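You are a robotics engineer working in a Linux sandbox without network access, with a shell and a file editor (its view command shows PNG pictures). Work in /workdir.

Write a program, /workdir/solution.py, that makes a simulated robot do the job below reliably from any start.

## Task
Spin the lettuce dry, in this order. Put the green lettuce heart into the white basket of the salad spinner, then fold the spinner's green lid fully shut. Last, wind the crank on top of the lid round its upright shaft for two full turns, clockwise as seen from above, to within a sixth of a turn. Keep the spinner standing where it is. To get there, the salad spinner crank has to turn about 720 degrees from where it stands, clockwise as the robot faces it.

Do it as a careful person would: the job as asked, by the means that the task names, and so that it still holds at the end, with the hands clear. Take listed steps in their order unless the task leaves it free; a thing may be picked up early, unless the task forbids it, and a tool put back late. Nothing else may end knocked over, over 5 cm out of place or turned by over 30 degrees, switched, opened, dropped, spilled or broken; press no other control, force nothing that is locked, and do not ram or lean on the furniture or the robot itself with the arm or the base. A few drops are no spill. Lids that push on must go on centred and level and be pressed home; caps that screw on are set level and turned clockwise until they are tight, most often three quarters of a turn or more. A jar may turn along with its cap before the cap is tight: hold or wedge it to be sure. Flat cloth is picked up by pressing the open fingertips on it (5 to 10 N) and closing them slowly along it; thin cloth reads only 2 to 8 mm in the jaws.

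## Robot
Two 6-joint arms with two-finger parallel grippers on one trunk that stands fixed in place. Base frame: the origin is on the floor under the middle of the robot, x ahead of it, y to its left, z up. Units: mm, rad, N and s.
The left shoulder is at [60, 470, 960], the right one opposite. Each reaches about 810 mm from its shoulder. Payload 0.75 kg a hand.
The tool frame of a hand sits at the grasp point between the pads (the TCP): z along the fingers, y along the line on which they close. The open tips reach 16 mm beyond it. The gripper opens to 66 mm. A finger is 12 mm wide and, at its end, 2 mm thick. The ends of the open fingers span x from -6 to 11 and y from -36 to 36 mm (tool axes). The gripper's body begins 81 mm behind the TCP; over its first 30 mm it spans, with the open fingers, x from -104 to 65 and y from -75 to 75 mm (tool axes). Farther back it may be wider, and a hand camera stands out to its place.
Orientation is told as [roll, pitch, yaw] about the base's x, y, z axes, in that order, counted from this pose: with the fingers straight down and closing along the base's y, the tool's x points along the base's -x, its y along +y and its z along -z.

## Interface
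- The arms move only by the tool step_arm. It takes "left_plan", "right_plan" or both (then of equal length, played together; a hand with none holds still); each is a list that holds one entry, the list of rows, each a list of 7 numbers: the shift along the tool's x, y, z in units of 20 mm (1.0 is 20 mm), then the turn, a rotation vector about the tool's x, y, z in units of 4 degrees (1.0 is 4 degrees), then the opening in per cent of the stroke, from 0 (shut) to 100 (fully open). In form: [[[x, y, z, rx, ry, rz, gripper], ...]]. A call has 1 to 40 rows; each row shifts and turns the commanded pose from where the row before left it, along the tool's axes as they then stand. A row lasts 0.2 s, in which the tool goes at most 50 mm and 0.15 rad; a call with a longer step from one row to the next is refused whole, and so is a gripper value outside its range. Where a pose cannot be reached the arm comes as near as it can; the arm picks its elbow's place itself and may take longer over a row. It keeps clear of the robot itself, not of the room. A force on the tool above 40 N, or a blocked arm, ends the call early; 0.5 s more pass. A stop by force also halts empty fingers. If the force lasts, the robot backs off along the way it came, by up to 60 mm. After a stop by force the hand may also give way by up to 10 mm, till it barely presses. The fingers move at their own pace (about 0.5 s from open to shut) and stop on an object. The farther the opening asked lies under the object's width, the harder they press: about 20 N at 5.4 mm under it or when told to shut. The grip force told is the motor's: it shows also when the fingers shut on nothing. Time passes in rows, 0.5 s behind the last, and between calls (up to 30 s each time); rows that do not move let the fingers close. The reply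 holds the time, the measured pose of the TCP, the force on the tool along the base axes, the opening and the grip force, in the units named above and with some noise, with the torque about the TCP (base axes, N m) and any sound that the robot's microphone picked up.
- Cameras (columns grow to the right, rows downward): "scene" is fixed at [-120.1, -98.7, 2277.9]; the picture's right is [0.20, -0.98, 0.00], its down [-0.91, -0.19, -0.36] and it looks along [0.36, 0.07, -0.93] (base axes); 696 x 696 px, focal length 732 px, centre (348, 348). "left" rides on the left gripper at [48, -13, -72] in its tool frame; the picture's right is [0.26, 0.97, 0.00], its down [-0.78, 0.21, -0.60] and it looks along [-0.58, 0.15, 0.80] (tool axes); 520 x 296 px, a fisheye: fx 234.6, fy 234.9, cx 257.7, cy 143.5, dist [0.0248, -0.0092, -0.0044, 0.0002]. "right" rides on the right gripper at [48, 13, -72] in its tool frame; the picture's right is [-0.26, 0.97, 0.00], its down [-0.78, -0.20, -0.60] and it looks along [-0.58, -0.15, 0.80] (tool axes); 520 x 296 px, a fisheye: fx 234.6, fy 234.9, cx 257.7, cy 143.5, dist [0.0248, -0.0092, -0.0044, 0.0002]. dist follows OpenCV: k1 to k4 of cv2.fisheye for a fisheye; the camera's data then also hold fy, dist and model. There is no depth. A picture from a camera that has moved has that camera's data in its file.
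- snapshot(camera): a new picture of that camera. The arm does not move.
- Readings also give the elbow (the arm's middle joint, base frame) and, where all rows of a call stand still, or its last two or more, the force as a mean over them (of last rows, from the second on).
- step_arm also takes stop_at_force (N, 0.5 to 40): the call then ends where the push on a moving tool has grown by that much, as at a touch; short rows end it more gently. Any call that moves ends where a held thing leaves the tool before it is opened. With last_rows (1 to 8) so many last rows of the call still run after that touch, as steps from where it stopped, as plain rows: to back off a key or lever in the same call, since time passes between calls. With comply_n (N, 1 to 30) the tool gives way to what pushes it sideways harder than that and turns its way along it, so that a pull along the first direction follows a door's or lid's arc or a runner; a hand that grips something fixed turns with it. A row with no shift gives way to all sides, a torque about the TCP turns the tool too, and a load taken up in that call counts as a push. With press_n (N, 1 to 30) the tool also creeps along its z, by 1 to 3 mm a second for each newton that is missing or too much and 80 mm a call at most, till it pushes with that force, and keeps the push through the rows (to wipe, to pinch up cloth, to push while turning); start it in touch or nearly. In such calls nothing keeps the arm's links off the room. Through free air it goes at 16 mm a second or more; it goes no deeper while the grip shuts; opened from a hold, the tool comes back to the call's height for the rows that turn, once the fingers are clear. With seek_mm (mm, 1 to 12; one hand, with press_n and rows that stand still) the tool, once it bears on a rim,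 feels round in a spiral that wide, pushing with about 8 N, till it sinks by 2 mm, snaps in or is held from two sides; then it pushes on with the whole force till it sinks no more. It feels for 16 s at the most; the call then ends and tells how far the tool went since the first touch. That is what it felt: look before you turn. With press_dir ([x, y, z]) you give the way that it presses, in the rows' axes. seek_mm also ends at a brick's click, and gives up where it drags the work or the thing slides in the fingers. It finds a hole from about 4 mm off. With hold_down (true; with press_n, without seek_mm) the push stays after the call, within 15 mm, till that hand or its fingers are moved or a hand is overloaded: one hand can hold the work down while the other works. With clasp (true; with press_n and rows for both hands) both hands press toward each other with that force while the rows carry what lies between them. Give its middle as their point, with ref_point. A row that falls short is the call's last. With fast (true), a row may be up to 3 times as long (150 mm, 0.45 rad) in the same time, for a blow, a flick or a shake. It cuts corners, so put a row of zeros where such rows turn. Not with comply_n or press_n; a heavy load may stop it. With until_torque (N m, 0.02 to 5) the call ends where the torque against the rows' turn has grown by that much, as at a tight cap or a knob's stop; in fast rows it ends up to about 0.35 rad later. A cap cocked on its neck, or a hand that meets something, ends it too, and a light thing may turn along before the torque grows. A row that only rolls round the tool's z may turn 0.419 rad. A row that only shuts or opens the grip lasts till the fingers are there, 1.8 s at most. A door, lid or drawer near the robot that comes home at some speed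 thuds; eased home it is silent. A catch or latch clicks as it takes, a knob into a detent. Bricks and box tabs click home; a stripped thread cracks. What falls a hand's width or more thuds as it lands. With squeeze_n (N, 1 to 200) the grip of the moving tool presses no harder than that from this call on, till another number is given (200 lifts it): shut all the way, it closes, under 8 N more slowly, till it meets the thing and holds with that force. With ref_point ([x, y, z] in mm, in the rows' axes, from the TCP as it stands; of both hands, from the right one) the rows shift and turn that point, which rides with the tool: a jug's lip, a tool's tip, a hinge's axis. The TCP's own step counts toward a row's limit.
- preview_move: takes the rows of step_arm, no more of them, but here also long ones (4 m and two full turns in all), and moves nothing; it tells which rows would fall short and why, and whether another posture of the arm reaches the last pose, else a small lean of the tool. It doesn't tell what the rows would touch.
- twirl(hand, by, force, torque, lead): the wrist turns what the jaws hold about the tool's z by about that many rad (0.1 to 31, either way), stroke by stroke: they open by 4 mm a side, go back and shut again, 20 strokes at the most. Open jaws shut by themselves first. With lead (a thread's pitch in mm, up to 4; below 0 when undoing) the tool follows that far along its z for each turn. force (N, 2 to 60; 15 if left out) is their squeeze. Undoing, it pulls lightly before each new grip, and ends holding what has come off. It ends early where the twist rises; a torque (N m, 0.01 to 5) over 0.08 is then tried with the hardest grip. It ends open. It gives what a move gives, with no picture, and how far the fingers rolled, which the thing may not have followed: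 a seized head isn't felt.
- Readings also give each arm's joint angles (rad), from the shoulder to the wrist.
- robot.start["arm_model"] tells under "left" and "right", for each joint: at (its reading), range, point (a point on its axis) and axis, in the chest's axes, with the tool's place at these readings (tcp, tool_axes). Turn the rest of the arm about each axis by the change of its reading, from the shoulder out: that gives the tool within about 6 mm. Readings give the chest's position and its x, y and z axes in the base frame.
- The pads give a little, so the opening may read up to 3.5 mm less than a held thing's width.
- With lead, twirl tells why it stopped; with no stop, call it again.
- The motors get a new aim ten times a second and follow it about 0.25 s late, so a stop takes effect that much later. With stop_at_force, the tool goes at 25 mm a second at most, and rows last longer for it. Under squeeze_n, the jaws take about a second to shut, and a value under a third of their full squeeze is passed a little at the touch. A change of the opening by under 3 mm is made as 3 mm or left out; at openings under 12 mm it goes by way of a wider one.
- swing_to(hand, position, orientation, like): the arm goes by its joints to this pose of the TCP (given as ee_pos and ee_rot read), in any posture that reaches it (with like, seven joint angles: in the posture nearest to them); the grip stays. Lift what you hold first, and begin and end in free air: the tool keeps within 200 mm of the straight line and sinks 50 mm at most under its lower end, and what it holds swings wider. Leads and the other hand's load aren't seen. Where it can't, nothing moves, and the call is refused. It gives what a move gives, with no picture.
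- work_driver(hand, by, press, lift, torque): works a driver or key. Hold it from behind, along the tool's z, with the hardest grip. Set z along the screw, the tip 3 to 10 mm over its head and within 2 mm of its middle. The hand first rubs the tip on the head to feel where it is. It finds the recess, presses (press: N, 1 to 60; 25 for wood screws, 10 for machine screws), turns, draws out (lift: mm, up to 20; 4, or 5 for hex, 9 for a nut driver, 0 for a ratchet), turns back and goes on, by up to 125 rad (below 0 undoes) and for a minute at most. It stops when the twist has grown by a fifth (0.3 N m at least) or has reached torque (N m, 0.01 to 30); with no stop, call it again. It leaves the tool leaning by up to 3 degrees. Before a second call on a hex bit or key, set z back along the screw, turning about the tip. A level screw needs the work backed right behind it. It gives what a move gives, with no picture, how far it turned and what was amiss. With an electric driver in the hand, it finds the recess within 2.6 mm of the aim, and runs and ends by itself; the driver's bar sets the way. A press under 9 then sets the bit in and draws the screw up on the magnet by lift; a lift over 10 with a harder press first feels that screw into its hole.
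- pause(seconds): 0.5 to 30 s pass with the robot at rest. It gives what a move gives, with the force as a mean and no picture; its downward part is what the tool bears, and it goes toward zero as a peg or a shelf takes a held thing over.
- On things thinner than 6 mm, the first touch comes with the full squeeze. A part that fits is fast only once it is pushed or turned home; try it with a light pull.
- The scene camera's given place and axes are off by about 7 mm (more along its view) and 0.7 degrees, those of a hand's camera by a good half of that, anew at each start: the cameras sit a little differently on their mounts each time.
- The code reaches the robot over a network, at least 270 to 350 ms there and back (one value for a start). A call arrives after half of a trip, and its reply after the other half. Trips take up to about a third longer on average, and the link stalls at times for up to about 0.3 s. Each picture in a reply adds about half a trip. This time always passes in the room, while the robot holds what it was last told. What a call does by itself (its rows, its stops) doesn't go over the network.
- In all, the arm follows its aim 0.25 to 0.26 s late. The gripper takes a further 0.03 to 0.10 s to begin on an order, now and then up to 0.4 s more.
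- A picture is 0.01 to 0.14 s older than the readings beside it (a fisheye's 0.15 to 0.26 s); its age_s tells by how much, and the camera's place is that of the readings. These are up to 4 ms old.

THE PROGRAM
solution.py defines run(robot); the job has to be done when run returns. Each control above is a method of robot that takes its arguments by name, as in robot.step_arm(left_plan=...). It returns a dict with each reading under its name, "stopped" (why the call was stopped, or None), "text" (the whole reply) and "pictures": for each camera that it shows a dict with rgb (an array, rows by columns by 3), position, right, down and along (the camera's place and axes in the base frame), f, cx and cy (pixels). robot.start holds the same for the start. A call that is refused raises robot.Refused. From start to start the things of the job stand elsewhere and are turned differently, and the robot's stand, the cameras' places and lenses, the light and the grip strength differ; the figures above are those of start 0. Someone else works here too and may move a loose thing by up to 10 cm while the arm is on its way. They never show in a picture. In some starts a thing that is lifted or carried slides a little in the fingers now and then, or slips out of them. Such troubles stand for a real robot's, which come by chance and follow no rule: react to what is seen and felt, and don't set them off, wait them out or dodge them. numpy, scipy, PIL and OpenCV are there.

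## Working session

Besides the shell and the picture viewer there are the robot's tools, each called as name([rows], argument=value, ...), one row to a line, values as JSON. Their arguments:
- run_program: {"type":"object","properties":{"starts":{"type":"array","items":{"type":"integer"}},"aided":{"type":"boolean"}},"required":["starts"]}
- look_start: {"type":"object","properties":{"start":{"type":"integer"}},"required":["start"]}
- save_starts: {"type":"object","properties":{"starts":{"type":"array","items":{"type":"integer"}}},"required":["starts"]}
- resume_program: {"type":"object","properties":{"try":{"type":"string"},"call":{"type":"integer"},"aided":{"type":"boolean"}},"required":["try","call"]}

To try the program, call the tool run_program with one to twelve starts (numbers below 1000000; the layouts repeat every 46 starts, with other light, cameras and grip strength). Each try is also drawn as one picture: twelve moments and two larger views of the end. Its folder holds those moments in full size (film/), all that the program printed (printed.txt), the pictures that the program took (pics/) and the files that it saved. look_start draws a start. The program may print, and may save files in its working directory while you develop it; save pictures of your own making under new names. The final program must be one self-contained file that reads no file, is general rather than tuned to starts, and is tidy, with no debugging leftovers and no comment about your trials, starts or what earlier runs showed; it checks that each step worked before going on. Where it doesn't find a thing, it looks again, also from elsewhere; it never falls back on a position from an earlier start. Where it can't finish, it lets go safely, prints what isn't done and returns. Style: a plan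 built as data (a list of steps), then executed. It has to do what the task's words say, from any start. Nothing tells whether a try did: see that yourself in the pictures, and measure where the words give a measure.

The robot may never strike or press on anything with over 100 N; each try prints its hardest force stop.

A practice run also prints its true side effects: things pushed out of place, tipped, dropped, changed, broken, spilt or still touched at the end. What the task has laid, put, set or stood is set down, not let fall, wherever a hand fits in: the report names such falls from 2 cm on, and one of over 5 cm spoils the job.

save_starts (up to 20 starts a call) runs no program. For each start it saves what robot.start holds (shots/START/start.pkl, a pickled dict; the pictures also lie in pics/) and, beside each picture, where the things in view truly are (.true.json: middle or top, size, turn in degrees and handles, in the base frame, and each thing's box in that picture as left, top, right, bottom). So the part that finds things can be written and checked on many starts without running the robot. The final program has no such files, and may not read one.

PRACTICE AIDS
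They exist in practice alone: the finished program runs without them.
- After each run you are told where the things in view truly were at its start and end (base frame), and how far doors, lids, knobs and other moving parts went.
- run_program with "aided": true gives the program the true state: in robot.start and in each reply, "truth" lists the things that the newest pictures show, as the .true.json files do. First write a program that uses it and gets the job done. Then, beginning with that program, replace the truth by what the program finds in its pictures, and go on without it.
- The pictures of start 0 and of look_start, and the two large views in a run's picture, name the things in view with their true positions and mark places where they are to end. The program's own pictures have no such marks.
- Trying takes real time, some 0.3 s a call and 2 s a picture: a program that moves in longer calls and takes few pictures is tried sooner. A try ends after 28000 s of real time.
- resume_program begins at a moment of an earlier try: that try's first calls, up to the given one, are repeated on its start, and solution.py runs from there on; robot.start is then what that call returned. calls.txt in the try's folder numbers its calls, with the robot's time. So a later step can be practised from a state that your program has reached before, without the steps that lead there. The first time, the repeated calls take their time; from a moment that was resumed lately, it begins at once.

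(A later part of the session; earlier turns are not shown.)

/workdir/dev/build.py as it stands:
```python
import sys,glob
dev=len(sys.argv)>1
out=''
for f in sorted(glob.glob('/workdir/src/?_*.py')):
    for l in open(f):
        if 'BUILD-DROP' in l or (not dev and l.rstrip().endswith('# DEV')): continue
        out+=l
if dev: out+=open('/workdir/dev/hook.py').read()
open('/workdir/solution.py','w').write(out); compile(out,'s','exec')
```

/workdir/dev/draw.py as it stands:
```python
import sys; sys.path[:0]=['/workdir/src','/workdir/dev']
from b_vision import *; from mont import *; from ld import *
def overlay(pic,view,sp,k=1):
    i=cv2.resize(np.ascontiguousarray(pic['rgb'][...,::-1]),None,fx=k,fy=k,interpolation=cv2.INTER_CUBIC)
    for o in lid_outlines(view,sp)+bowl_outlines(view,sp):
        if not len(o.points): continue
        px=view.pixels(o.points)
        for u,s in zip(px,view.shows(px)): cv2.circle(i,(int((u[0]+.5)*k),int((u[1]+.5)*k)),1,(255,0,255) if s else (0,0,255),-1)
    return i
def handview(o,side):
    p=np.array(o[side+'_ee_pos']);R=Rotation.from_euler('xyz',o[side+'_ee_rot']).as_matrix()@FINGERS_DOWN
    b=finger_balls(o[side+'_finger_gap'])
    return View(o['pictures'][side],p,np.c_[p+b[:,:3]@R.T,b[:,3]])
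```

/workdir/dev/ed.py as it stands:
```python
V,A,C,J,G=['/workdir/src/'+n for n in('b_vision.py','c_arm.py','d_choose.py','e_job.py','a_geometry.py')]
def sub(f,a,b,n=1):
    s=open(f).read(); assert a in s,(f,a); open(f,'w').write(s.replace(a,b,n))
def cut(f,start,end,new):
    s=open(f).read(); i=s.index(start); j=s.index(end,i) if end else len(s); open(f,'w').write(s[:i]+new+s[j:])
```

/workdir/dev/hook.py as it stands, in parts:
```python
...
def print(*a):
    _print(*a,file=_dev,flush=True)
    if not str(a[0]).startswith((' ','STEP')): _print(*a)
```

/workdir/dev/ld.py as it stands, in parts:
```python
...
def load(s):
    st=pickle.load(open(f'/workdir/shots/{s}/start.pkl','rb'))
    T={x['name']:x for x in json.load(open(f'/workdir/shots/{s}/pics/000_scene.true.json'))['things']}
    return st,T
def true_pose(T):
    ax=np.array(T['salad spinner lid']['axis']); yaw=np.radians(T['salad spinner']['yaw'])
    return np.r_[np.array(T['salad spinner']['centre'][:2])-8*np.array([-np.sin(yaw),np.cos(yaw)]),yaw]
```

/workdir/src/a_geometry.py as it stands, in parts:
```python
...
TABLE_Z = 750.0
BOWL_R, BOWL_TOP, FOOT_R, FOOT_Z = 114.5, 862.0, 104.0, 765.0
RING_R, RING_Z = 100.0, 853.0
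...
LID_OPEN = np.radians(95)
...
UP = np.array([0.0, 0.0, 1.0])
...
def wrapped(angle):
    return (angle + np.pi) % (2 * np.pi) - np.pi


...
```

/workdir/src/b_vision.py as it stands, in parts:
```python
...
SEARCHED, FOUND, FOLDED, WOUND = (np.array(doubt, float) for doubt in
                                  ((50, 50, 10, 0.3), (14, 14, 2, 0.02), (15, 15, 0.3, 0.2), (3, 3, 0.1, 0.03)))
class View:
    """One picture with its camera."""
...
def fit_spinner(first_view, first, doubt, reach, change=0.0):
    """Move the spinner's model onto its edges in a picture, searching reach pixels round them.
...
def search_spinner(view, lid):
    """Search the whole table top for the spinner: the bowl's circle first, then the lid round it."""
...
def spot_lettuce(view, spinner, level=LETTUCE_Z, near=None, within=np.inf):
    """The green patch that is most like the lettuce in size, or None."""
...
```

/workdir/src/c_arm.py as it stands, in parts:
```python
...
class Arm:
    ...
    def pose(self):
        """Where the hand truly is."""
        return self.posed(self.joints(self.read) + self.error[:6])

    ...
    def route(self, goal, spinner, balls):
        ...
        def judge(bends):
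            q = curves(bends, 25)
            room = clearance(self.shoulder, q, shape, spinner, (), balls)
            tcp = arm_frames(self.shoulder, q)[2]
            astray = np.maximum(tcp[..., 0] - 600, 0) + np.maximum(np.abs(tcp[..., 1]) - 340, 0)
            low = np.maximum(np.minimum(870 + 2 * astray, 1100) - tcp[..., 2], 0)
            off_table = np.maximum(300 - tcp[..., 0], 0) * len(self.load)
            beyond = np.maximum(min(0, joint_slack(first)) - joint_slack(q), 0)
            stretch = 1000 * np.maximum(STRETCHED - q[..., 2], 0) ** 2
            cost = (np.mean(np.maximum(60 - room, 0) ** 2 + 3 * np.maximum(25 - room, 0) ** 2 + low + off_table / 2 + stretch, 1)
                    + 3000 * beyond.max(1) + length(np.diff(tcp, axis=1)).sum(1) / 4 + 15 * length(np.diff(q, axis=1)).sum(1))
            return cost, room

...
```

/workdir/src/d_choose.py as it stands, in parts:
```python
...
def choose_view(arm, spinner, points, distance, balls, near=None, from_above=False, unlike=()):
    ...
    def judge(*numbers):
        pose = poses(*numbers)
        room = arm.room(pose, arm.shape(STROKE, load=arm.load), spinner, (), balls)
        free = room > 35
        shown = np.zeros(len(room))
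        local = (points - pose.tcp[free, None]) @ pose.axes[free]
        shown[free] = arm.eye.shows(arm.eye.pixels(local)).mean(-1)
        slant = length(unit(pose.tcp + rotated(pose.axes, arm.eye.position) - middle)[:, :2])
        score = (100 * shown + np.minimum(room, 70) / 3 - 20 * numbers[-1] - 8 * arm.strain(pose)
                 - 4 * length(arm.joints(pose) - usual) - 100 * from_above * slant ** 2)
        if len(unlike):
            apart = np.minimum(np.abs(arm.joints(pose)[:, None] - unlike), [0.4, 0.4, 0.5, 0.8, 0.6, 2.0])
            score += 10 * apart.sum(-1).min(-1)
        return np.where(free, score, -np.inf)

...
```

```bash
cd /workdir && python3 - <<'E'
import sys; sys.path[:0]=['/workdir/src','/workdir/dev']
from ed import *
sub(G,"104.0, 765.0","104.0, 767.0")
open(G,'a').write('''

def too_low(tcp):
    """By how much a hand is below the height that keeps it over unknown things and the chairs beside the table."""
    astray = np.maximum(tcp[..., 0] - 600, 0) + np.maximum(np.abs(tcp[..., 1]) - 340, 0)
    return np.maximum(np.minimum(870 + 2 * astray, 1100) - tcp[..., 2], 0)
''')
sub(A,'''            astray = np.maximum(tcp[..., 0] - 600, 0) + np.maximum(np.abs(tcp[..., 1]) - 340, 0)
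            low = np.maximum(np.minimum(870 + 2 * astray, 1100) - tcp[..., 2], 0)
''','''            low = too_low(tcp)
''')
sub(C,"        free = room > 35\n","        free = (room > 35) & (too_low(pose.tcp - 40 * UP) == 0)\n")
E
cat > dev/t_scene.py <<'E'
from draw import *; import time,os
np.set_printoptions(legacy='1.25',suppress=True,linewidth=200)
for s in [int(a) for a in sys.argv[1:]] or range(36):
    st,T=load(s); tp=true_pose(T); t=time.time(); v=View(st['pictures']['scene'])
    g=search_spinner(v,LID_OPEN); f=fit_spinner(v,g,np.diag(SEARCHED**2),10); sp=f.spinner; L=spot_lettuce(v,replace(sp,at=sp.at*[1,1,0]))
    g0=search_spinner(v,0.); f0=fit_spinner(v,g0,np.diag(SEARCHED**2),10)
    print(s,'err',(sp.at-[*tp[:2],0]).round(),round(np.degrees(wrapped(sp.yaw-tp[2])),1),np.round(f[2:5],2),'shut',np.round(f0[2:5],2),'let',L and ((L.middle-T['lettuce heart']['centre']).round()[:2],round(np.degrees(L.heading))%180,L.size.round()),round(time.time()-t,1))
E
python3 dev/t_scene.py; python3 dev/build.py dev
```

```text
0 err [-5. 13.  4.] 0.6 [  0.93   0.98 209.  ] shut [ 0.25  0.15 29.  ] let (array([-3., 17.]), 13, array([75., 43.])) 0.6
1 err [ 2. -9. 14.] 0.3 [  0.83   1.   215.  ] shut [ 0.26  0.   28.  ] let (array([ 2., -8.]), 15, array([79., 50.])) 0.6
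2 err [-2. 15.  7.] 0.5 [  0.73   0.86 186.  ] shut [ 0.17  0.   18.  ] let (array([ 2., 29.]), 15, array([79., 46.])) 0.6
3 err [ 5. -8. 14.] -0.0 [  0.8    0.99 212.  ] shut [ 0.23  0.   24.  ] let (array([-31.,   5.]), 61, array([83., 50.])) 0.6
4 err [-5. 15. -3.] 0.3 [  0.71   0.79 133.  ] shut [ 0.27  0.25 34.  ] let (array([-9., 19.]), 13, array([78., 44.])) 0.6
5 err [-10.  11.   3.] 0.5 [  0.6    0.87 178.  ] shut [ 0.14  0.15 18.  ] let (array([-11.,  18.]), 14, array([76., 49.])) 0.6
6 err [-7.  6.  7.] -0.3 [  0.9    0.97 218.  ] shut [ 0.18  0.   19.  ] let (array([-9., 16.]), 15, array([80., 48.])) 0.6
7 err [5. 3. 1.] -0.2 [  0.92   0.96 216.  ] shut [ 0.22  0.   23.  ] let (array([ 4., 13.]), 15, array([79., 50.])) 0.6
8 err [ 9. -2. 11.] -0.0 [  0.83   0.91 202.  ] shut [0.08 0.   8.  ] let (array([-9.,  5.]), 15, array([78., 46.])) 0.6
9 err [-6. -5.  6.] -0.4 [  0.71   0.91 190.  ] shut [ 0.18  0.   19.  ] let (array([ -6., -14.]), 24, array([52., 11.])) 0.6
10 err [-2. -2. 19.] 0.4 [  0.88   0.99 217.  ] shut [ 0.17  0.   18.  ] let (array([-21.,  14.]), 17, array([79., 47.])) 0.6
11 err [10.  1.  4.] -0.7 [  0.6    0.95 188.  ] shut [ 0.18  0.   19.  ] let (array([8., 7.]), 12, array([72., 43.])) 0.6
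12 err [ 9.  1. -2.] 0.4 [  0.9    0.95 215.  ] shut [ 0.22  0.   23.  ] let (array([ 9., 12.]), 14, array([77., 46.])) 0.6
13 err [14. -4. 15.] 0.4 [  0.87   0.96 213.  ] shut [ 0.2  0.  21. ] let (array([8., 1.]), 16, array([79., 48.])) 0.6
14 err [ 4.  7. 13.] -0.1 [  0.87   0.96 199.  ] shut [ 0.14  0.15 18.  ] let (array([6., 7.]), 13, array([76., 43.])) 0.6
15 err [12.  5.  5.] -0.2 [  0.84   0.9  201.  ] shut [ 0.2  0.  21. ] let (array([11., 19.]), 14, array([79., 47.])) 0.6
16 err [11.  0. -3.] -0.2 [  0.88   0.8  192.  ] shut [ 0.18  0.   19.  ] let (array([11.,  5.]), 14, array([80., 48.])) 0.6
17 err [12.  5.  6.] -0.1 [  0.9   1.  224. ] shut [ 0.19  0.15 23.  ] let (array([ 7., 11.]), 15, array([79., 49.])) 0.6
18 err [-12.   6.   7.] 1.7 [  0.71   0.99 201.  ] shut [ 0.16  0.15 20.  ] let (array([-32.,   6.]), 144, array([46., 25.])) 0.7
19 err [ 10. -17.  -2.] -0.9 [  0.95   0.96 209.  ] shut [ 0.17  0.05 19.  ] let (array([  6., -16.]), 12, array([82., 46.])) 0.6
20 err [-12.  -4.   7.] -0.5 [  0.97   0.96 220.  ] shut [ 0.18  0.   19.  ] let (array([-21.,  19.]), 15, array([78., 47.])) 0.6
21 err [ 8. -3. 10.] -0.4 [  0.88   0.96 215.  ] shut [ 0.23  0.   24.  ] let (array([-14.,  32.]), 15, array([77., 46.])) 0.6
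22 err [-11.  -6.   8.] 0.2 [  0.76   0.96 204.  ] shut [ 0.16  0.   17.  ] let (array([-11.,   8.]), 16, array([80., 48.])) 0.6
23 err [-6.  7. -3.] -0.5 [  0.8    0.96 205.  ] shut [ 0.21  0.   22.  ] let (array([-7., 17.]), 15, array([76., 45.])) 0.6
24 err [-4.  0. -1.] -0.4 [  0.88   0.95 213.  ] shut [ 0.24  0.   25.  ] let (array([-15.,  30.]), 15, array([77., 47.])) 0.6
25 err [1. 1. 4.] 0.3 [  0.78   0.97 194.  ] shut [ 0.24  0.1  27.  ] let (array([ 1., 15.]), 15, array([81., 50.])) 0.6
26 err [ 18. -22.  10.] 1.2 [  0.82   0.98 204.  ] shut [ 0.14  0.2  19.  ] let (array([20., -7.]), 14, array([81., 49.])) 0.6
27 err [ 7. 10. -2.] -0.2 [  0.96   0.96 222.  ] shut [ 0.19  0.   20.  ] let (array([ 6., 18.]), 15, array([80., 47.])) 0.6
28 err [8. 6. 2.] -0.7 [  0.96   0.95 205.  ] shut [ 0.19  0.15 23.  ] let (array([ 9., 10.]), 13, array([79., 45.])) 0.6
29 err [-9. -3. -5.] -0.5 [  0.48   0.92 169.  ] shut [ 0.14  0.   15.  ] let (array([-14.,   5.]), 12, array([71., 46.])) 0.6
30 err [-8.  2. 16.] -0.7 [  0.79   0.93 188.  ] shut [ 0.25  0.25 31.  ] let (array([-1.,  7.]), 14, array([80., 46.])) 0.6
31 err [ 3.  3. 20.] 0.9 [  0.55   0.68 147.  ] shut [ 0.15  0.05 17.  ] let (array([-10.,   8.]), 28, array([67., 33.])) 0.6
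32 err [-23.  -1.  -2.] 0.7 [  0.8   0.8 184. ] shut [ 0.22  0.   23.  ] let (array([-30.,   6.]), 16, array([79., 49.])) 0.6
33 err [ -1. -12.   1.] -0.0 [  0.89   0.94 212.  ] shut [ 0.2  0.  21. ] let (array([-4., -6.]), 14, array([79., 47.])) 0.6
34 err [  6.  -9. -17.] 0.8 [  0.72   0.95 197.  ] shut [ 0.19  0.   20.  ] let (array([ 8., -0.]), 14, array([76., 46.])) 0.6
35 err [  0. -26.  18.] -0.8 [  0.65   0.89 185.  ] shut [ 0.15  0.1  18.  ] let (array([ -9., -30.]), 15, array([79., 49.])) 0.6
```

run_program(starts=[6,7,9,31,24,10], aided=true)

```text
start 6: the program ran to its end; ended at 299 s after 145 calls; force stops 0; side effects: none; picture: runs/012_start6/film.png
truly, at the start (base frame, mm): lettuce heart middle [404.0, -215.0, 766.0]; salad spinner middle [439.0, 46.0, 806.0], turned 101.0 degrees; salad spinner lid middle [318.0, 23.0, 1001.0], turned to 95.0 degrees (shut 0.0, open 95.0); salad spinner crank middle [270.0, 53.0, 996.0], turned to 0.0 degrees (shut 0.0, open 360.0)
truly, at the end (base frame, mm): lettuce heart middle [417.0, 69.0, 777.0]; salad spinner middle [437.0, 47.0, 806.0], turned 99.0 degrees; salad spinner lid middle [446.0, 49.0, 870.0], turned to -0.0 degrees (shut 0.0, open 95.0); salad spinner crank middle [441.0, 86.0, 912.0], turned to -723.6 degrees (shut 0.0, open 360.0)
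truly, parts that move: salad spinner lid turns from 0 (shut) to 95 (open) degrees: 95 at the start, -0 to 95 on the way, -0 at the end; salad spinner crank turns from 0 (shut) to 360 (open) degrees: 0 at the start, -723.6 to 2.4 on the way, -723.6 at the end; salad spinner basket turns from 0 (shut) to 360 (open) degrees: 0.1 at the start, -2170.9 to 7.3 on the way, -2170.9 at the end
Done: the lettuce is in the basket, the lid is shut and the crank has made two turns.

start 7: the program ran to its end; ended at 310 s after 142 calls; force stops 0; side effects: none; picture: runs/012_start7/film.png
truly, at the start (base frame, mm): lettuce heart middle [454.0, -215.0, 766.0]; salad spinner middle [533.0, 79.0, 806.0], turned -15.0 degrees; salad spinner lid middle [566.0, 198.0, 1001.0], turned to 95.0 degrees (shut 0.0, open 95.0); salad spinner crank middle [613.0, 228.0, 996.0], turned to 0.0 degrees (shut 0.0, open 360.0)
truly, at the end (base frame, mm): salad spinner middle [532.0, 83.0, 806.0], turned -14.0 degrees; salad spinner lid middle [530.0, 73.0, 870.0], turned to -0.0 degrees (shut 0.0, open 95.0); salad spinner crank middle [567.0, 66.0, 912.0], turned to -720.4 degrees (shut 0.0, open 360.0)
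truly, parts that move: salad spinner lid turns from 0 (shut) to 95 (open) degrees: 95 at the start, -0 to 95 on the way, -0 at the end; salad spinner crank turns from 0 (shut) to 360 (open) degrees: 0 at the start, -720.4 to 8 on the way, -720.4 at the end; salad spinner basket turns from 0 (shut) to 360 (open) degrees: 0.1 at the start, -2161.1 to 24 on the way, -2161.1 at the end
Done: the lettuce is in the basket, the lid is shut and the crank has made two turns.

start 9: the program ran to its end; ended at 283 s after 129 calls; force stops 0; side effects: none; picture: runs/012_start9/film.png
truly, at the start (base frame, mm): lettuce heart middle [354.0, -215.0, 766.0]; salad spinner middle [303.0, -32.0, 806.0], turned -167.0 degrees; salad spinner lid middle [330.0, -152.0, 1001.0], turned to 95.0 degrees (shut 0.0, open 95.0); salad spinner crank middle [303.0, -202.0, 995.0], turned to 0.6 degrees (shut 0.0, open 360.0)
truly, at the end (base frame, mm): lettuce heart middle [322.0, -41.0, 774.0]; salad spinner middle [301.0, -22.0, 806.0], turned -167.0 degrees; salad spinner lid middle [299.0, -12.0, 870.0], turned to -0.0 degrees (shut 0.0, open 95.0); salad spinner crank middle [262.0, -18.0, 912.0], turned to -727.2 degrees (shut 0.0, open 360.0)
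truly, parts that move: salad spinner lid turns from 0 (shut) to 95 (open) degrees: 95 at the start, -0 to 95 on the way, -0 at the end; salad spinner crank turns from 0 (shut) to 360 (open) degrees: 0.6 at the start, -727.2 to 0.8 on the way, -727.2 at the end; salad spinner basket turns from 0 (shut) to 360 (open) degrees: 1.7 at the start, -2181.6 to 2.4 on the way, -2181.6 at the end
Done: the lettuce is in the basket, the lid is shut and the crank has made two turns.

start 31: the program ran to its end; ended at 326 s after 145 calls; force stops 0; side effects: none; picture: runs/012_start31/film.png
truly, at the start (base frame, mm): lettuce heart middle [604.0, -315.0, 766.0]; salad spinner middle [548.0, 23.0, 806.0], turned 142.0 degrees; salad spinner lid middle [473.0, -75.0, 1001.0], turned to 95.0 degrees (shut 0.0, open 95.0); salad spinner crank middle [417.0, -85.0, 996.0], turned to 0.0 degrees (shut 0.0, open 360.0)
truly, at the end (base frame, mm): salad spinner middle [565.0, 38.0, 806.0], turned 151.0 degrees; salad spinner lid middle [569.0, 46.0, 870.0], turned to -0.0 degrees (shut 0.0, open 95.0); salad spinner crank middle [535.0, 63.0, 912.0], turned to -719.7 degrees (shut 0.0, open 360.0)
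truly, parts that move: salad spinner lid turns from 0 (shut) to 95 (open) degrees: 95 at the start, -0 to 95 on the way, -0 at the end; salad spinner crank turns from 0 (shut) to 360 (open) degrees: 0 at the start, -719.7 to 0.2 on the way, -719.7 at the end; salad spinner basket turns from 0 (shut) to 360 (open) degrees: 0.1 at the start, -2159.2 to 0.6 on the way, -2159.2 at the end
wind the crank two turns clockwise: the crank's knob is not in sight
Done: the lettuce is in the basket, the lid is shut and the crank has made two turns.

start 24: the program ran to its end; ended at 271 s after 129 calls; force stops 1, the hardest at 40 N; side effects: none; picture: runs/012_start24/film.png
truly, at the start (base frame, mm): lettuce heart middle [404.0, -215.0, 766.0]; salad spinner middle [470.0, 116.0, 806.0], turned 75.0 degrees; salad spinner lid middle [351.0, 148.0, 1001.0], turned to 95.0 degrees (shut 0.0, open 95.0); salad spinner crank middle [321.0, 196.0, 996.0], turned to 0.0 degrees (shut 0.0, open 360.0)
truly, at the end (base frame, mm): salad spinner middle [471.0, 113.0, 806.0], turned 72.0 degrees; salad spinner lid middle [480.0, 110.0, 870.0], turned to -0.0 degrees (shut 0.0, open 95.0); salad spinner crank middle [492.0, 146.0, 912.0], turned to -724.0 degrees (shut 0.0, open 360.0)
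truly, parts that move: salad spinner lid turns from 0 (shut) to 95 (open) degrees: 95 at the start, -0 to 95 on the way, -0 at the end; salad spinner crank turns from 0 (shut) to 360 (open) degrees: 0 at the start, -724 to 4.2 on the way, -724 at the end; salad spinner basket turns from 0 (shut) to 360 (open) degrees: 0.1 at the start, -2171.9 to 12.5 on the way, -2171.9 at the end
Done: the lettuce is in the basket, the lid is shut and the crank has made two turns.

start 10: the program ran to its end; ended at 305 s after 144 calls; force stops 0; side effects: none; picture: runs/012_start10/film.png
truly, at the start (base frame, mm): lettuce heart middle [404.0, -215.0, 766.0]; salad spinner middle [324.0, -12.0, 806.0], turned -175.0 degrees; salad spinner lid middle [334.0, -135.0, 1001.0], turned to 95.0 degrees (shut 0.0, open 95.0); salad spinner crank middle [300.0, -180.0, 996.0], turned to 0.0 degrees (shut 0.0, open 360.0)
truly, at the end (base frame, mm): lettuce heart middle [354.0, 40.0, 776.0]; salad spinner middle [324.0, -9.0, 806.0], turned -175.0 degrees; salad spinner lid middle [323.0, 1.0, 870.0], turned to -0.0 degrees (shut 0.0, open 95.0); salad spinner crank middle [286.0, 2.0, 912.0], turned to -728.7 degrees (shut 0.0, open 360.0)
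truly, parts that move: salad spinner lid turns from 0 (shut) to 95 (open) degrees: 95 at the start, -0 to 95 on the way, -0 at the end; salad spinner crank turns from 0 (shut) to 360 (open) degrees: 0 at the start, -728.7 to 0.2 on the way, -728.7 at the end; salad spinner basket turns from 0 (shut) to 360 (open) degrees: 0.1 at the start, -2186 to 0.6 on the way, -2186 at the end
Done: the lettuce is in the basket, the lid is shut and the crank has made two turns.
```

```bash
cd /workdir && cat > dev/brief.sh <<'E'
#!/bin/bash
for r in "$@"; do echo "== $r"; grep -v "^STEP" $r/dev.txt | awk '/^  seen/{ gsub(/[\[\]]/," "); if($9<30||$10>12) print "  seen",$2,$3,$4,$5,"yaw",$6,"sh",$7,$8,"n",$9,"surp",$10; next} {print}' | cut -c1-150; done
E
chmod +x dev/brief.sh; dev/brief.sh runs/012_start31; dev/brief.sh runs/012_start9 | head -32; dev/brief.sh runs/012_start24 | grep -B2 -A2 '!'
```

```text
== runs/012_start31
  room -33 right left
  lettuce [ 595. -320.  768.] -165.0 [75. 44.] 13
  lettuce [ 594. -320.  768.] -165.0 [72. 44.] 1
  held [-10.2   8.   -8.1]
  held [-0.7  0.3  0.1]
  lid left handle 17
  fold 77.0 [ 1.6 -3.3 -5.6] 7.4
      lid 75.8 0.1 [548.0, 22.0, 806.0] 142.0 0
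  fold 56.0 [0.7 2.5 2.6] 7.6
      lid 58.0 0.1 [560.0, 33.0, 807.0] 153.0 0
  fold 38.0 [1.7 4.7 7.6] 7.1
      lid 40.7 0.1 [564.0, 35.0, 806.0] 149.0 0
  fold 20.0 [5.2 9.3 1. ] 6.7
      lid 20.8 0.2 [565.0, 35.0, 806.0] 148.0 0
  fold 4.0 [7.9 7.2 1.4] 6.7
      lag -47.0 crank 0.2 h 14.0 [566.0, 34.0, 807.0] 147.0 est 143.0
  ! 66 ['heard: click']
  shut click 4 [4.2 4.5 2.8] 6.7
      lag 76.0 crank 0.1 h 209.0 [562.0, 30.0, 806.0] 148.0 est 143.0
  wound 0.0 0.8
      lag -0.0 crank 0.1 h 117.0 [562.0, 30.0, 806.0] 148.0 est 146.0
  wound -0.0 1.12
  stroke -173.0 1 58
      lag -11.0 crank -55.8 h 45.0 [562.0, 30.0, 806.0] 147.0 est 146.0
      lag -23.0 crank -110.0 h 45.0 [562.0, 30.0, 806.0] 147.0 est 146.0
  seen left -0.1 -0.1 0. yaw 0.0 sh 0.77 0. n 27. surp 0
      lag -20.0 crank -140.4 h 40.0 [562.0, 30.0, 806.0] 147.0 est 146.0
      lag -6.0 crank -171.9 h 37.0 [562.0, 30.0, 806.0] 147.0 est 146.0
  seen left -0.9 0.4 0. yaw 0.8 sh 0.97 0. n 29. surp 0
      lag -3.0 crank -173.8 h 95.0 [565.0, 37.0, 806.0] 152.0 est 147.0
  wound -166.0 1.17
      lag -11.0 crank -173.8 h 98.0 [565.0, 37.0, 806.0] 152.0 est 146.0
wind the crank two turns clockwise: the crank's knob is not in sight
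      lag 67.0 crank -173.8 h 184.0 [565.0, 37.0, 806.0] 152.0 est 149.0
  wound -173.0 1.31
      lag -7.0 crank -173.8 h 100.0 [565.0, 37.0, 806.0] 152.0 est 150.0
  wound -172.0 0.57
  stroke -184.0 -1 58
      lag -1.0 crank -225.7 h 44.0 [565.0, 36.0, 806.0] 151.0 est 150.0
      lag -11.0 crank -280.7 h 47.0 [565.0, 36.0, 806.0] 151.0 est 150.0
  seen left 1.2 -1.9 0. yaw 0.1 sh 0.8 0. n 24. surp 1
      lag -11.0 crank -320.8 h 52.0 [565.0, 36.0, 806.0] 151.0 est 150.0
      lag -6.0 crank -359.4 h 57.0 [565.0, 36.0, 806.0] 151.0 est 150.0
      lag -8.0 crank -361.4 h 120.0 [565.0, 37.0, 806.0] 151.0 est 149.0
  wound -365.0 1.23
      lag 3.0 crank -361.4 h 117.0 [565.0, 37.0, 806.0] 151.0 est 149.0
  wound -362.0 1.04
  stroke -173.0 1 58
      lag -8.0 crank -415.2 h 45.0 [565.0, 37.0, 806.0] 151.0 est 149.0
      lag -14.0 crank -463.8 h 43.0 [565.0, 37.0, 806.0] 151.0 est 150.0
  seen left 0.3 -0.1 0. yaw -0.0 sh 0.77 0. n 27. surp 0
      lag -21.0 crank -503.8 h 43.0 [565.0, 37.0, 806.0] 151.0 est 150.0
      lag -4.0 crank -531.8 h 42.0 [565.0, 37.0, 806.0] 151.0 est 150.0
      lag -3.0 crank -533.1 h 96.0 [565.0, 38.0, 806.0] 152.0 est 151.0
  wound -533.0 1.29
      lag -8.0 crank -533.1 h 99.0 [565.0, 38.0, 806.0] 152.0 est 151.0
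  wound -533.0 0.63
  stroke -183.0 -1 58
      lag -3.0 crank -588.6 h 43.0 [565.0, 38.0, 806.0] 151.0 est 151.0
  seen left -0. -0.4 0. yaw -0.1 sh 0.8 0. n 28. surp 0
      lag -9.0 crank -639.5 h 49.0 [565.0, 38.0, 806.0] 151.0 est 151.0
  seen left 0.4 -0.8 0. yaw 0.0 sh 0.8 0. n 24. surp 0
      lag -11.0 crank -681.2 h 49.0 [565.0, 38.0, 806.0] 151.0 est 151.0
      lag -5.0 crank -718.3 h 57.0 [565.0, 38.0, 806.0] 151.0 est 151.0
      lag -6.0 crank -719.7 h 121.0 [565.0, 38.0, 806.0] 151.0 est 149.0
  wound -725.0 1.28
Done: the lettuce is in the basket, the lid is shut and the crank has made two turns.
== runs/012_start9
  room 19 right right
  lettuce [ 347. -212.  768.] -162.0 [75. 47.] 18
  lettuce [ 352. -209.  768.] -163.0 [76. 46.] 5
  lid left handle 20
  fold 77.0 [-1.7 -2.2 -2.5] 7.0
      lid 75.9 0.7 [303.0, -32.0, 806.0] -167.0 0
  fold 56.0 [-0.1 -1.1 -2.8] 6.8
      lid 54.9 0.7 [301.0, -29.0, 806.0] -169.0 0
  fold 38.0 [3.7 1.8 1.5] 6.8
      lid 38.2 0.7 [296.0, -25.0, 807.0] -173.0 0
  fold 20.0 [2.3 2.1 7.7] 6.6
      lid 21.3 0.8 [303.0, -19.0, 806.0] -167.0 0
  fold 4.0 [1.6 3.1 0.6] 6.4
      lag 9.0 crank 0.8 h 13.0 [302.0, -19.0, 806.0] -167.0 est -167.0
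  ! 51 ['heard: click']
  shut click 4 [-1.2 -0.3  1.9] 6.2
      lag 38.0 crank 0.8 h 255.0 [302.0, -21.0, 806.0] -166.0 est -167.0
  wound 0.0 1.73
      lag -1.0 crank 0.8 h 118.0 [302.0, -21.0, 806.0] -166.0 est -167.0
  wound -3.0 1.43
  stroke -250.0 -1 35
      lag -3.0 crank -54.2 h 42.0 [301.0, -21.0, 806.0] -166.0 est -167.0
  seen right 1.2 2.5 -0. yaw 0.7 sh 0.76 0. n 26. surp 1
      lag -4.0 crank -103.7 h 42.0 [301.0, -21.0, 806.0] -166.0 est -166.0
  seen right 1.6 0.9 0. yaw 0.0 sh 0.65 0. n 24. surp 1
      lag -6.0 crank -156.2 h 43.0 [301.0, -21.0, 806.0] -166.0 est -166.0
      lag -6.0 crank -205.7 h 42.0 [301.0, -21.0, 806.0] -166.0 est -166.0
  seen right 0.1 -0.9 0. yaw -0.0 sh 0.78 0. n 18. surp 0
      lag -4.0 crank -253.5 h 43.0 [301.0, -21.0, 806.0] -166.0 est -166.0
  seen right -0.7 -1.7 0. yaw 0.0 sh 0.88 0. n 21. surp 0
      lag -4.0 crank -253.7 h 120.0 [301.0, -21.0, 806.0] -166.0 est -166.0
  lettuce [ 412. -210.  768.] -165.0 [81. 50.] 1
  seen right -0.2 0. 0.1 yaw -0.0 sh 0. 0.9 n 18. surp 0
  ! 28 ['stopped in row 4 (right hand): the force on the tool passed its limit at 40 N (the readings are from after the stop); the commanded pose is n
  lid left crank 17
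  wound 0.0 1.59
--
  fold 4.0 [ 0.2 -0.  -1.1] 21.2
      lag 6.0 crank 4.2 h 57.0 [470.0, 112.0, 806.0] 73.0 est 75.0
  ! 58 ['heard: click']
  shut click 4 [-0.3  0.  -0.2] 21.2
      lag 84.0 crank 4.1 h 176.0 [470.0, 112.0, 806.0] 73.0 est 75.0
```

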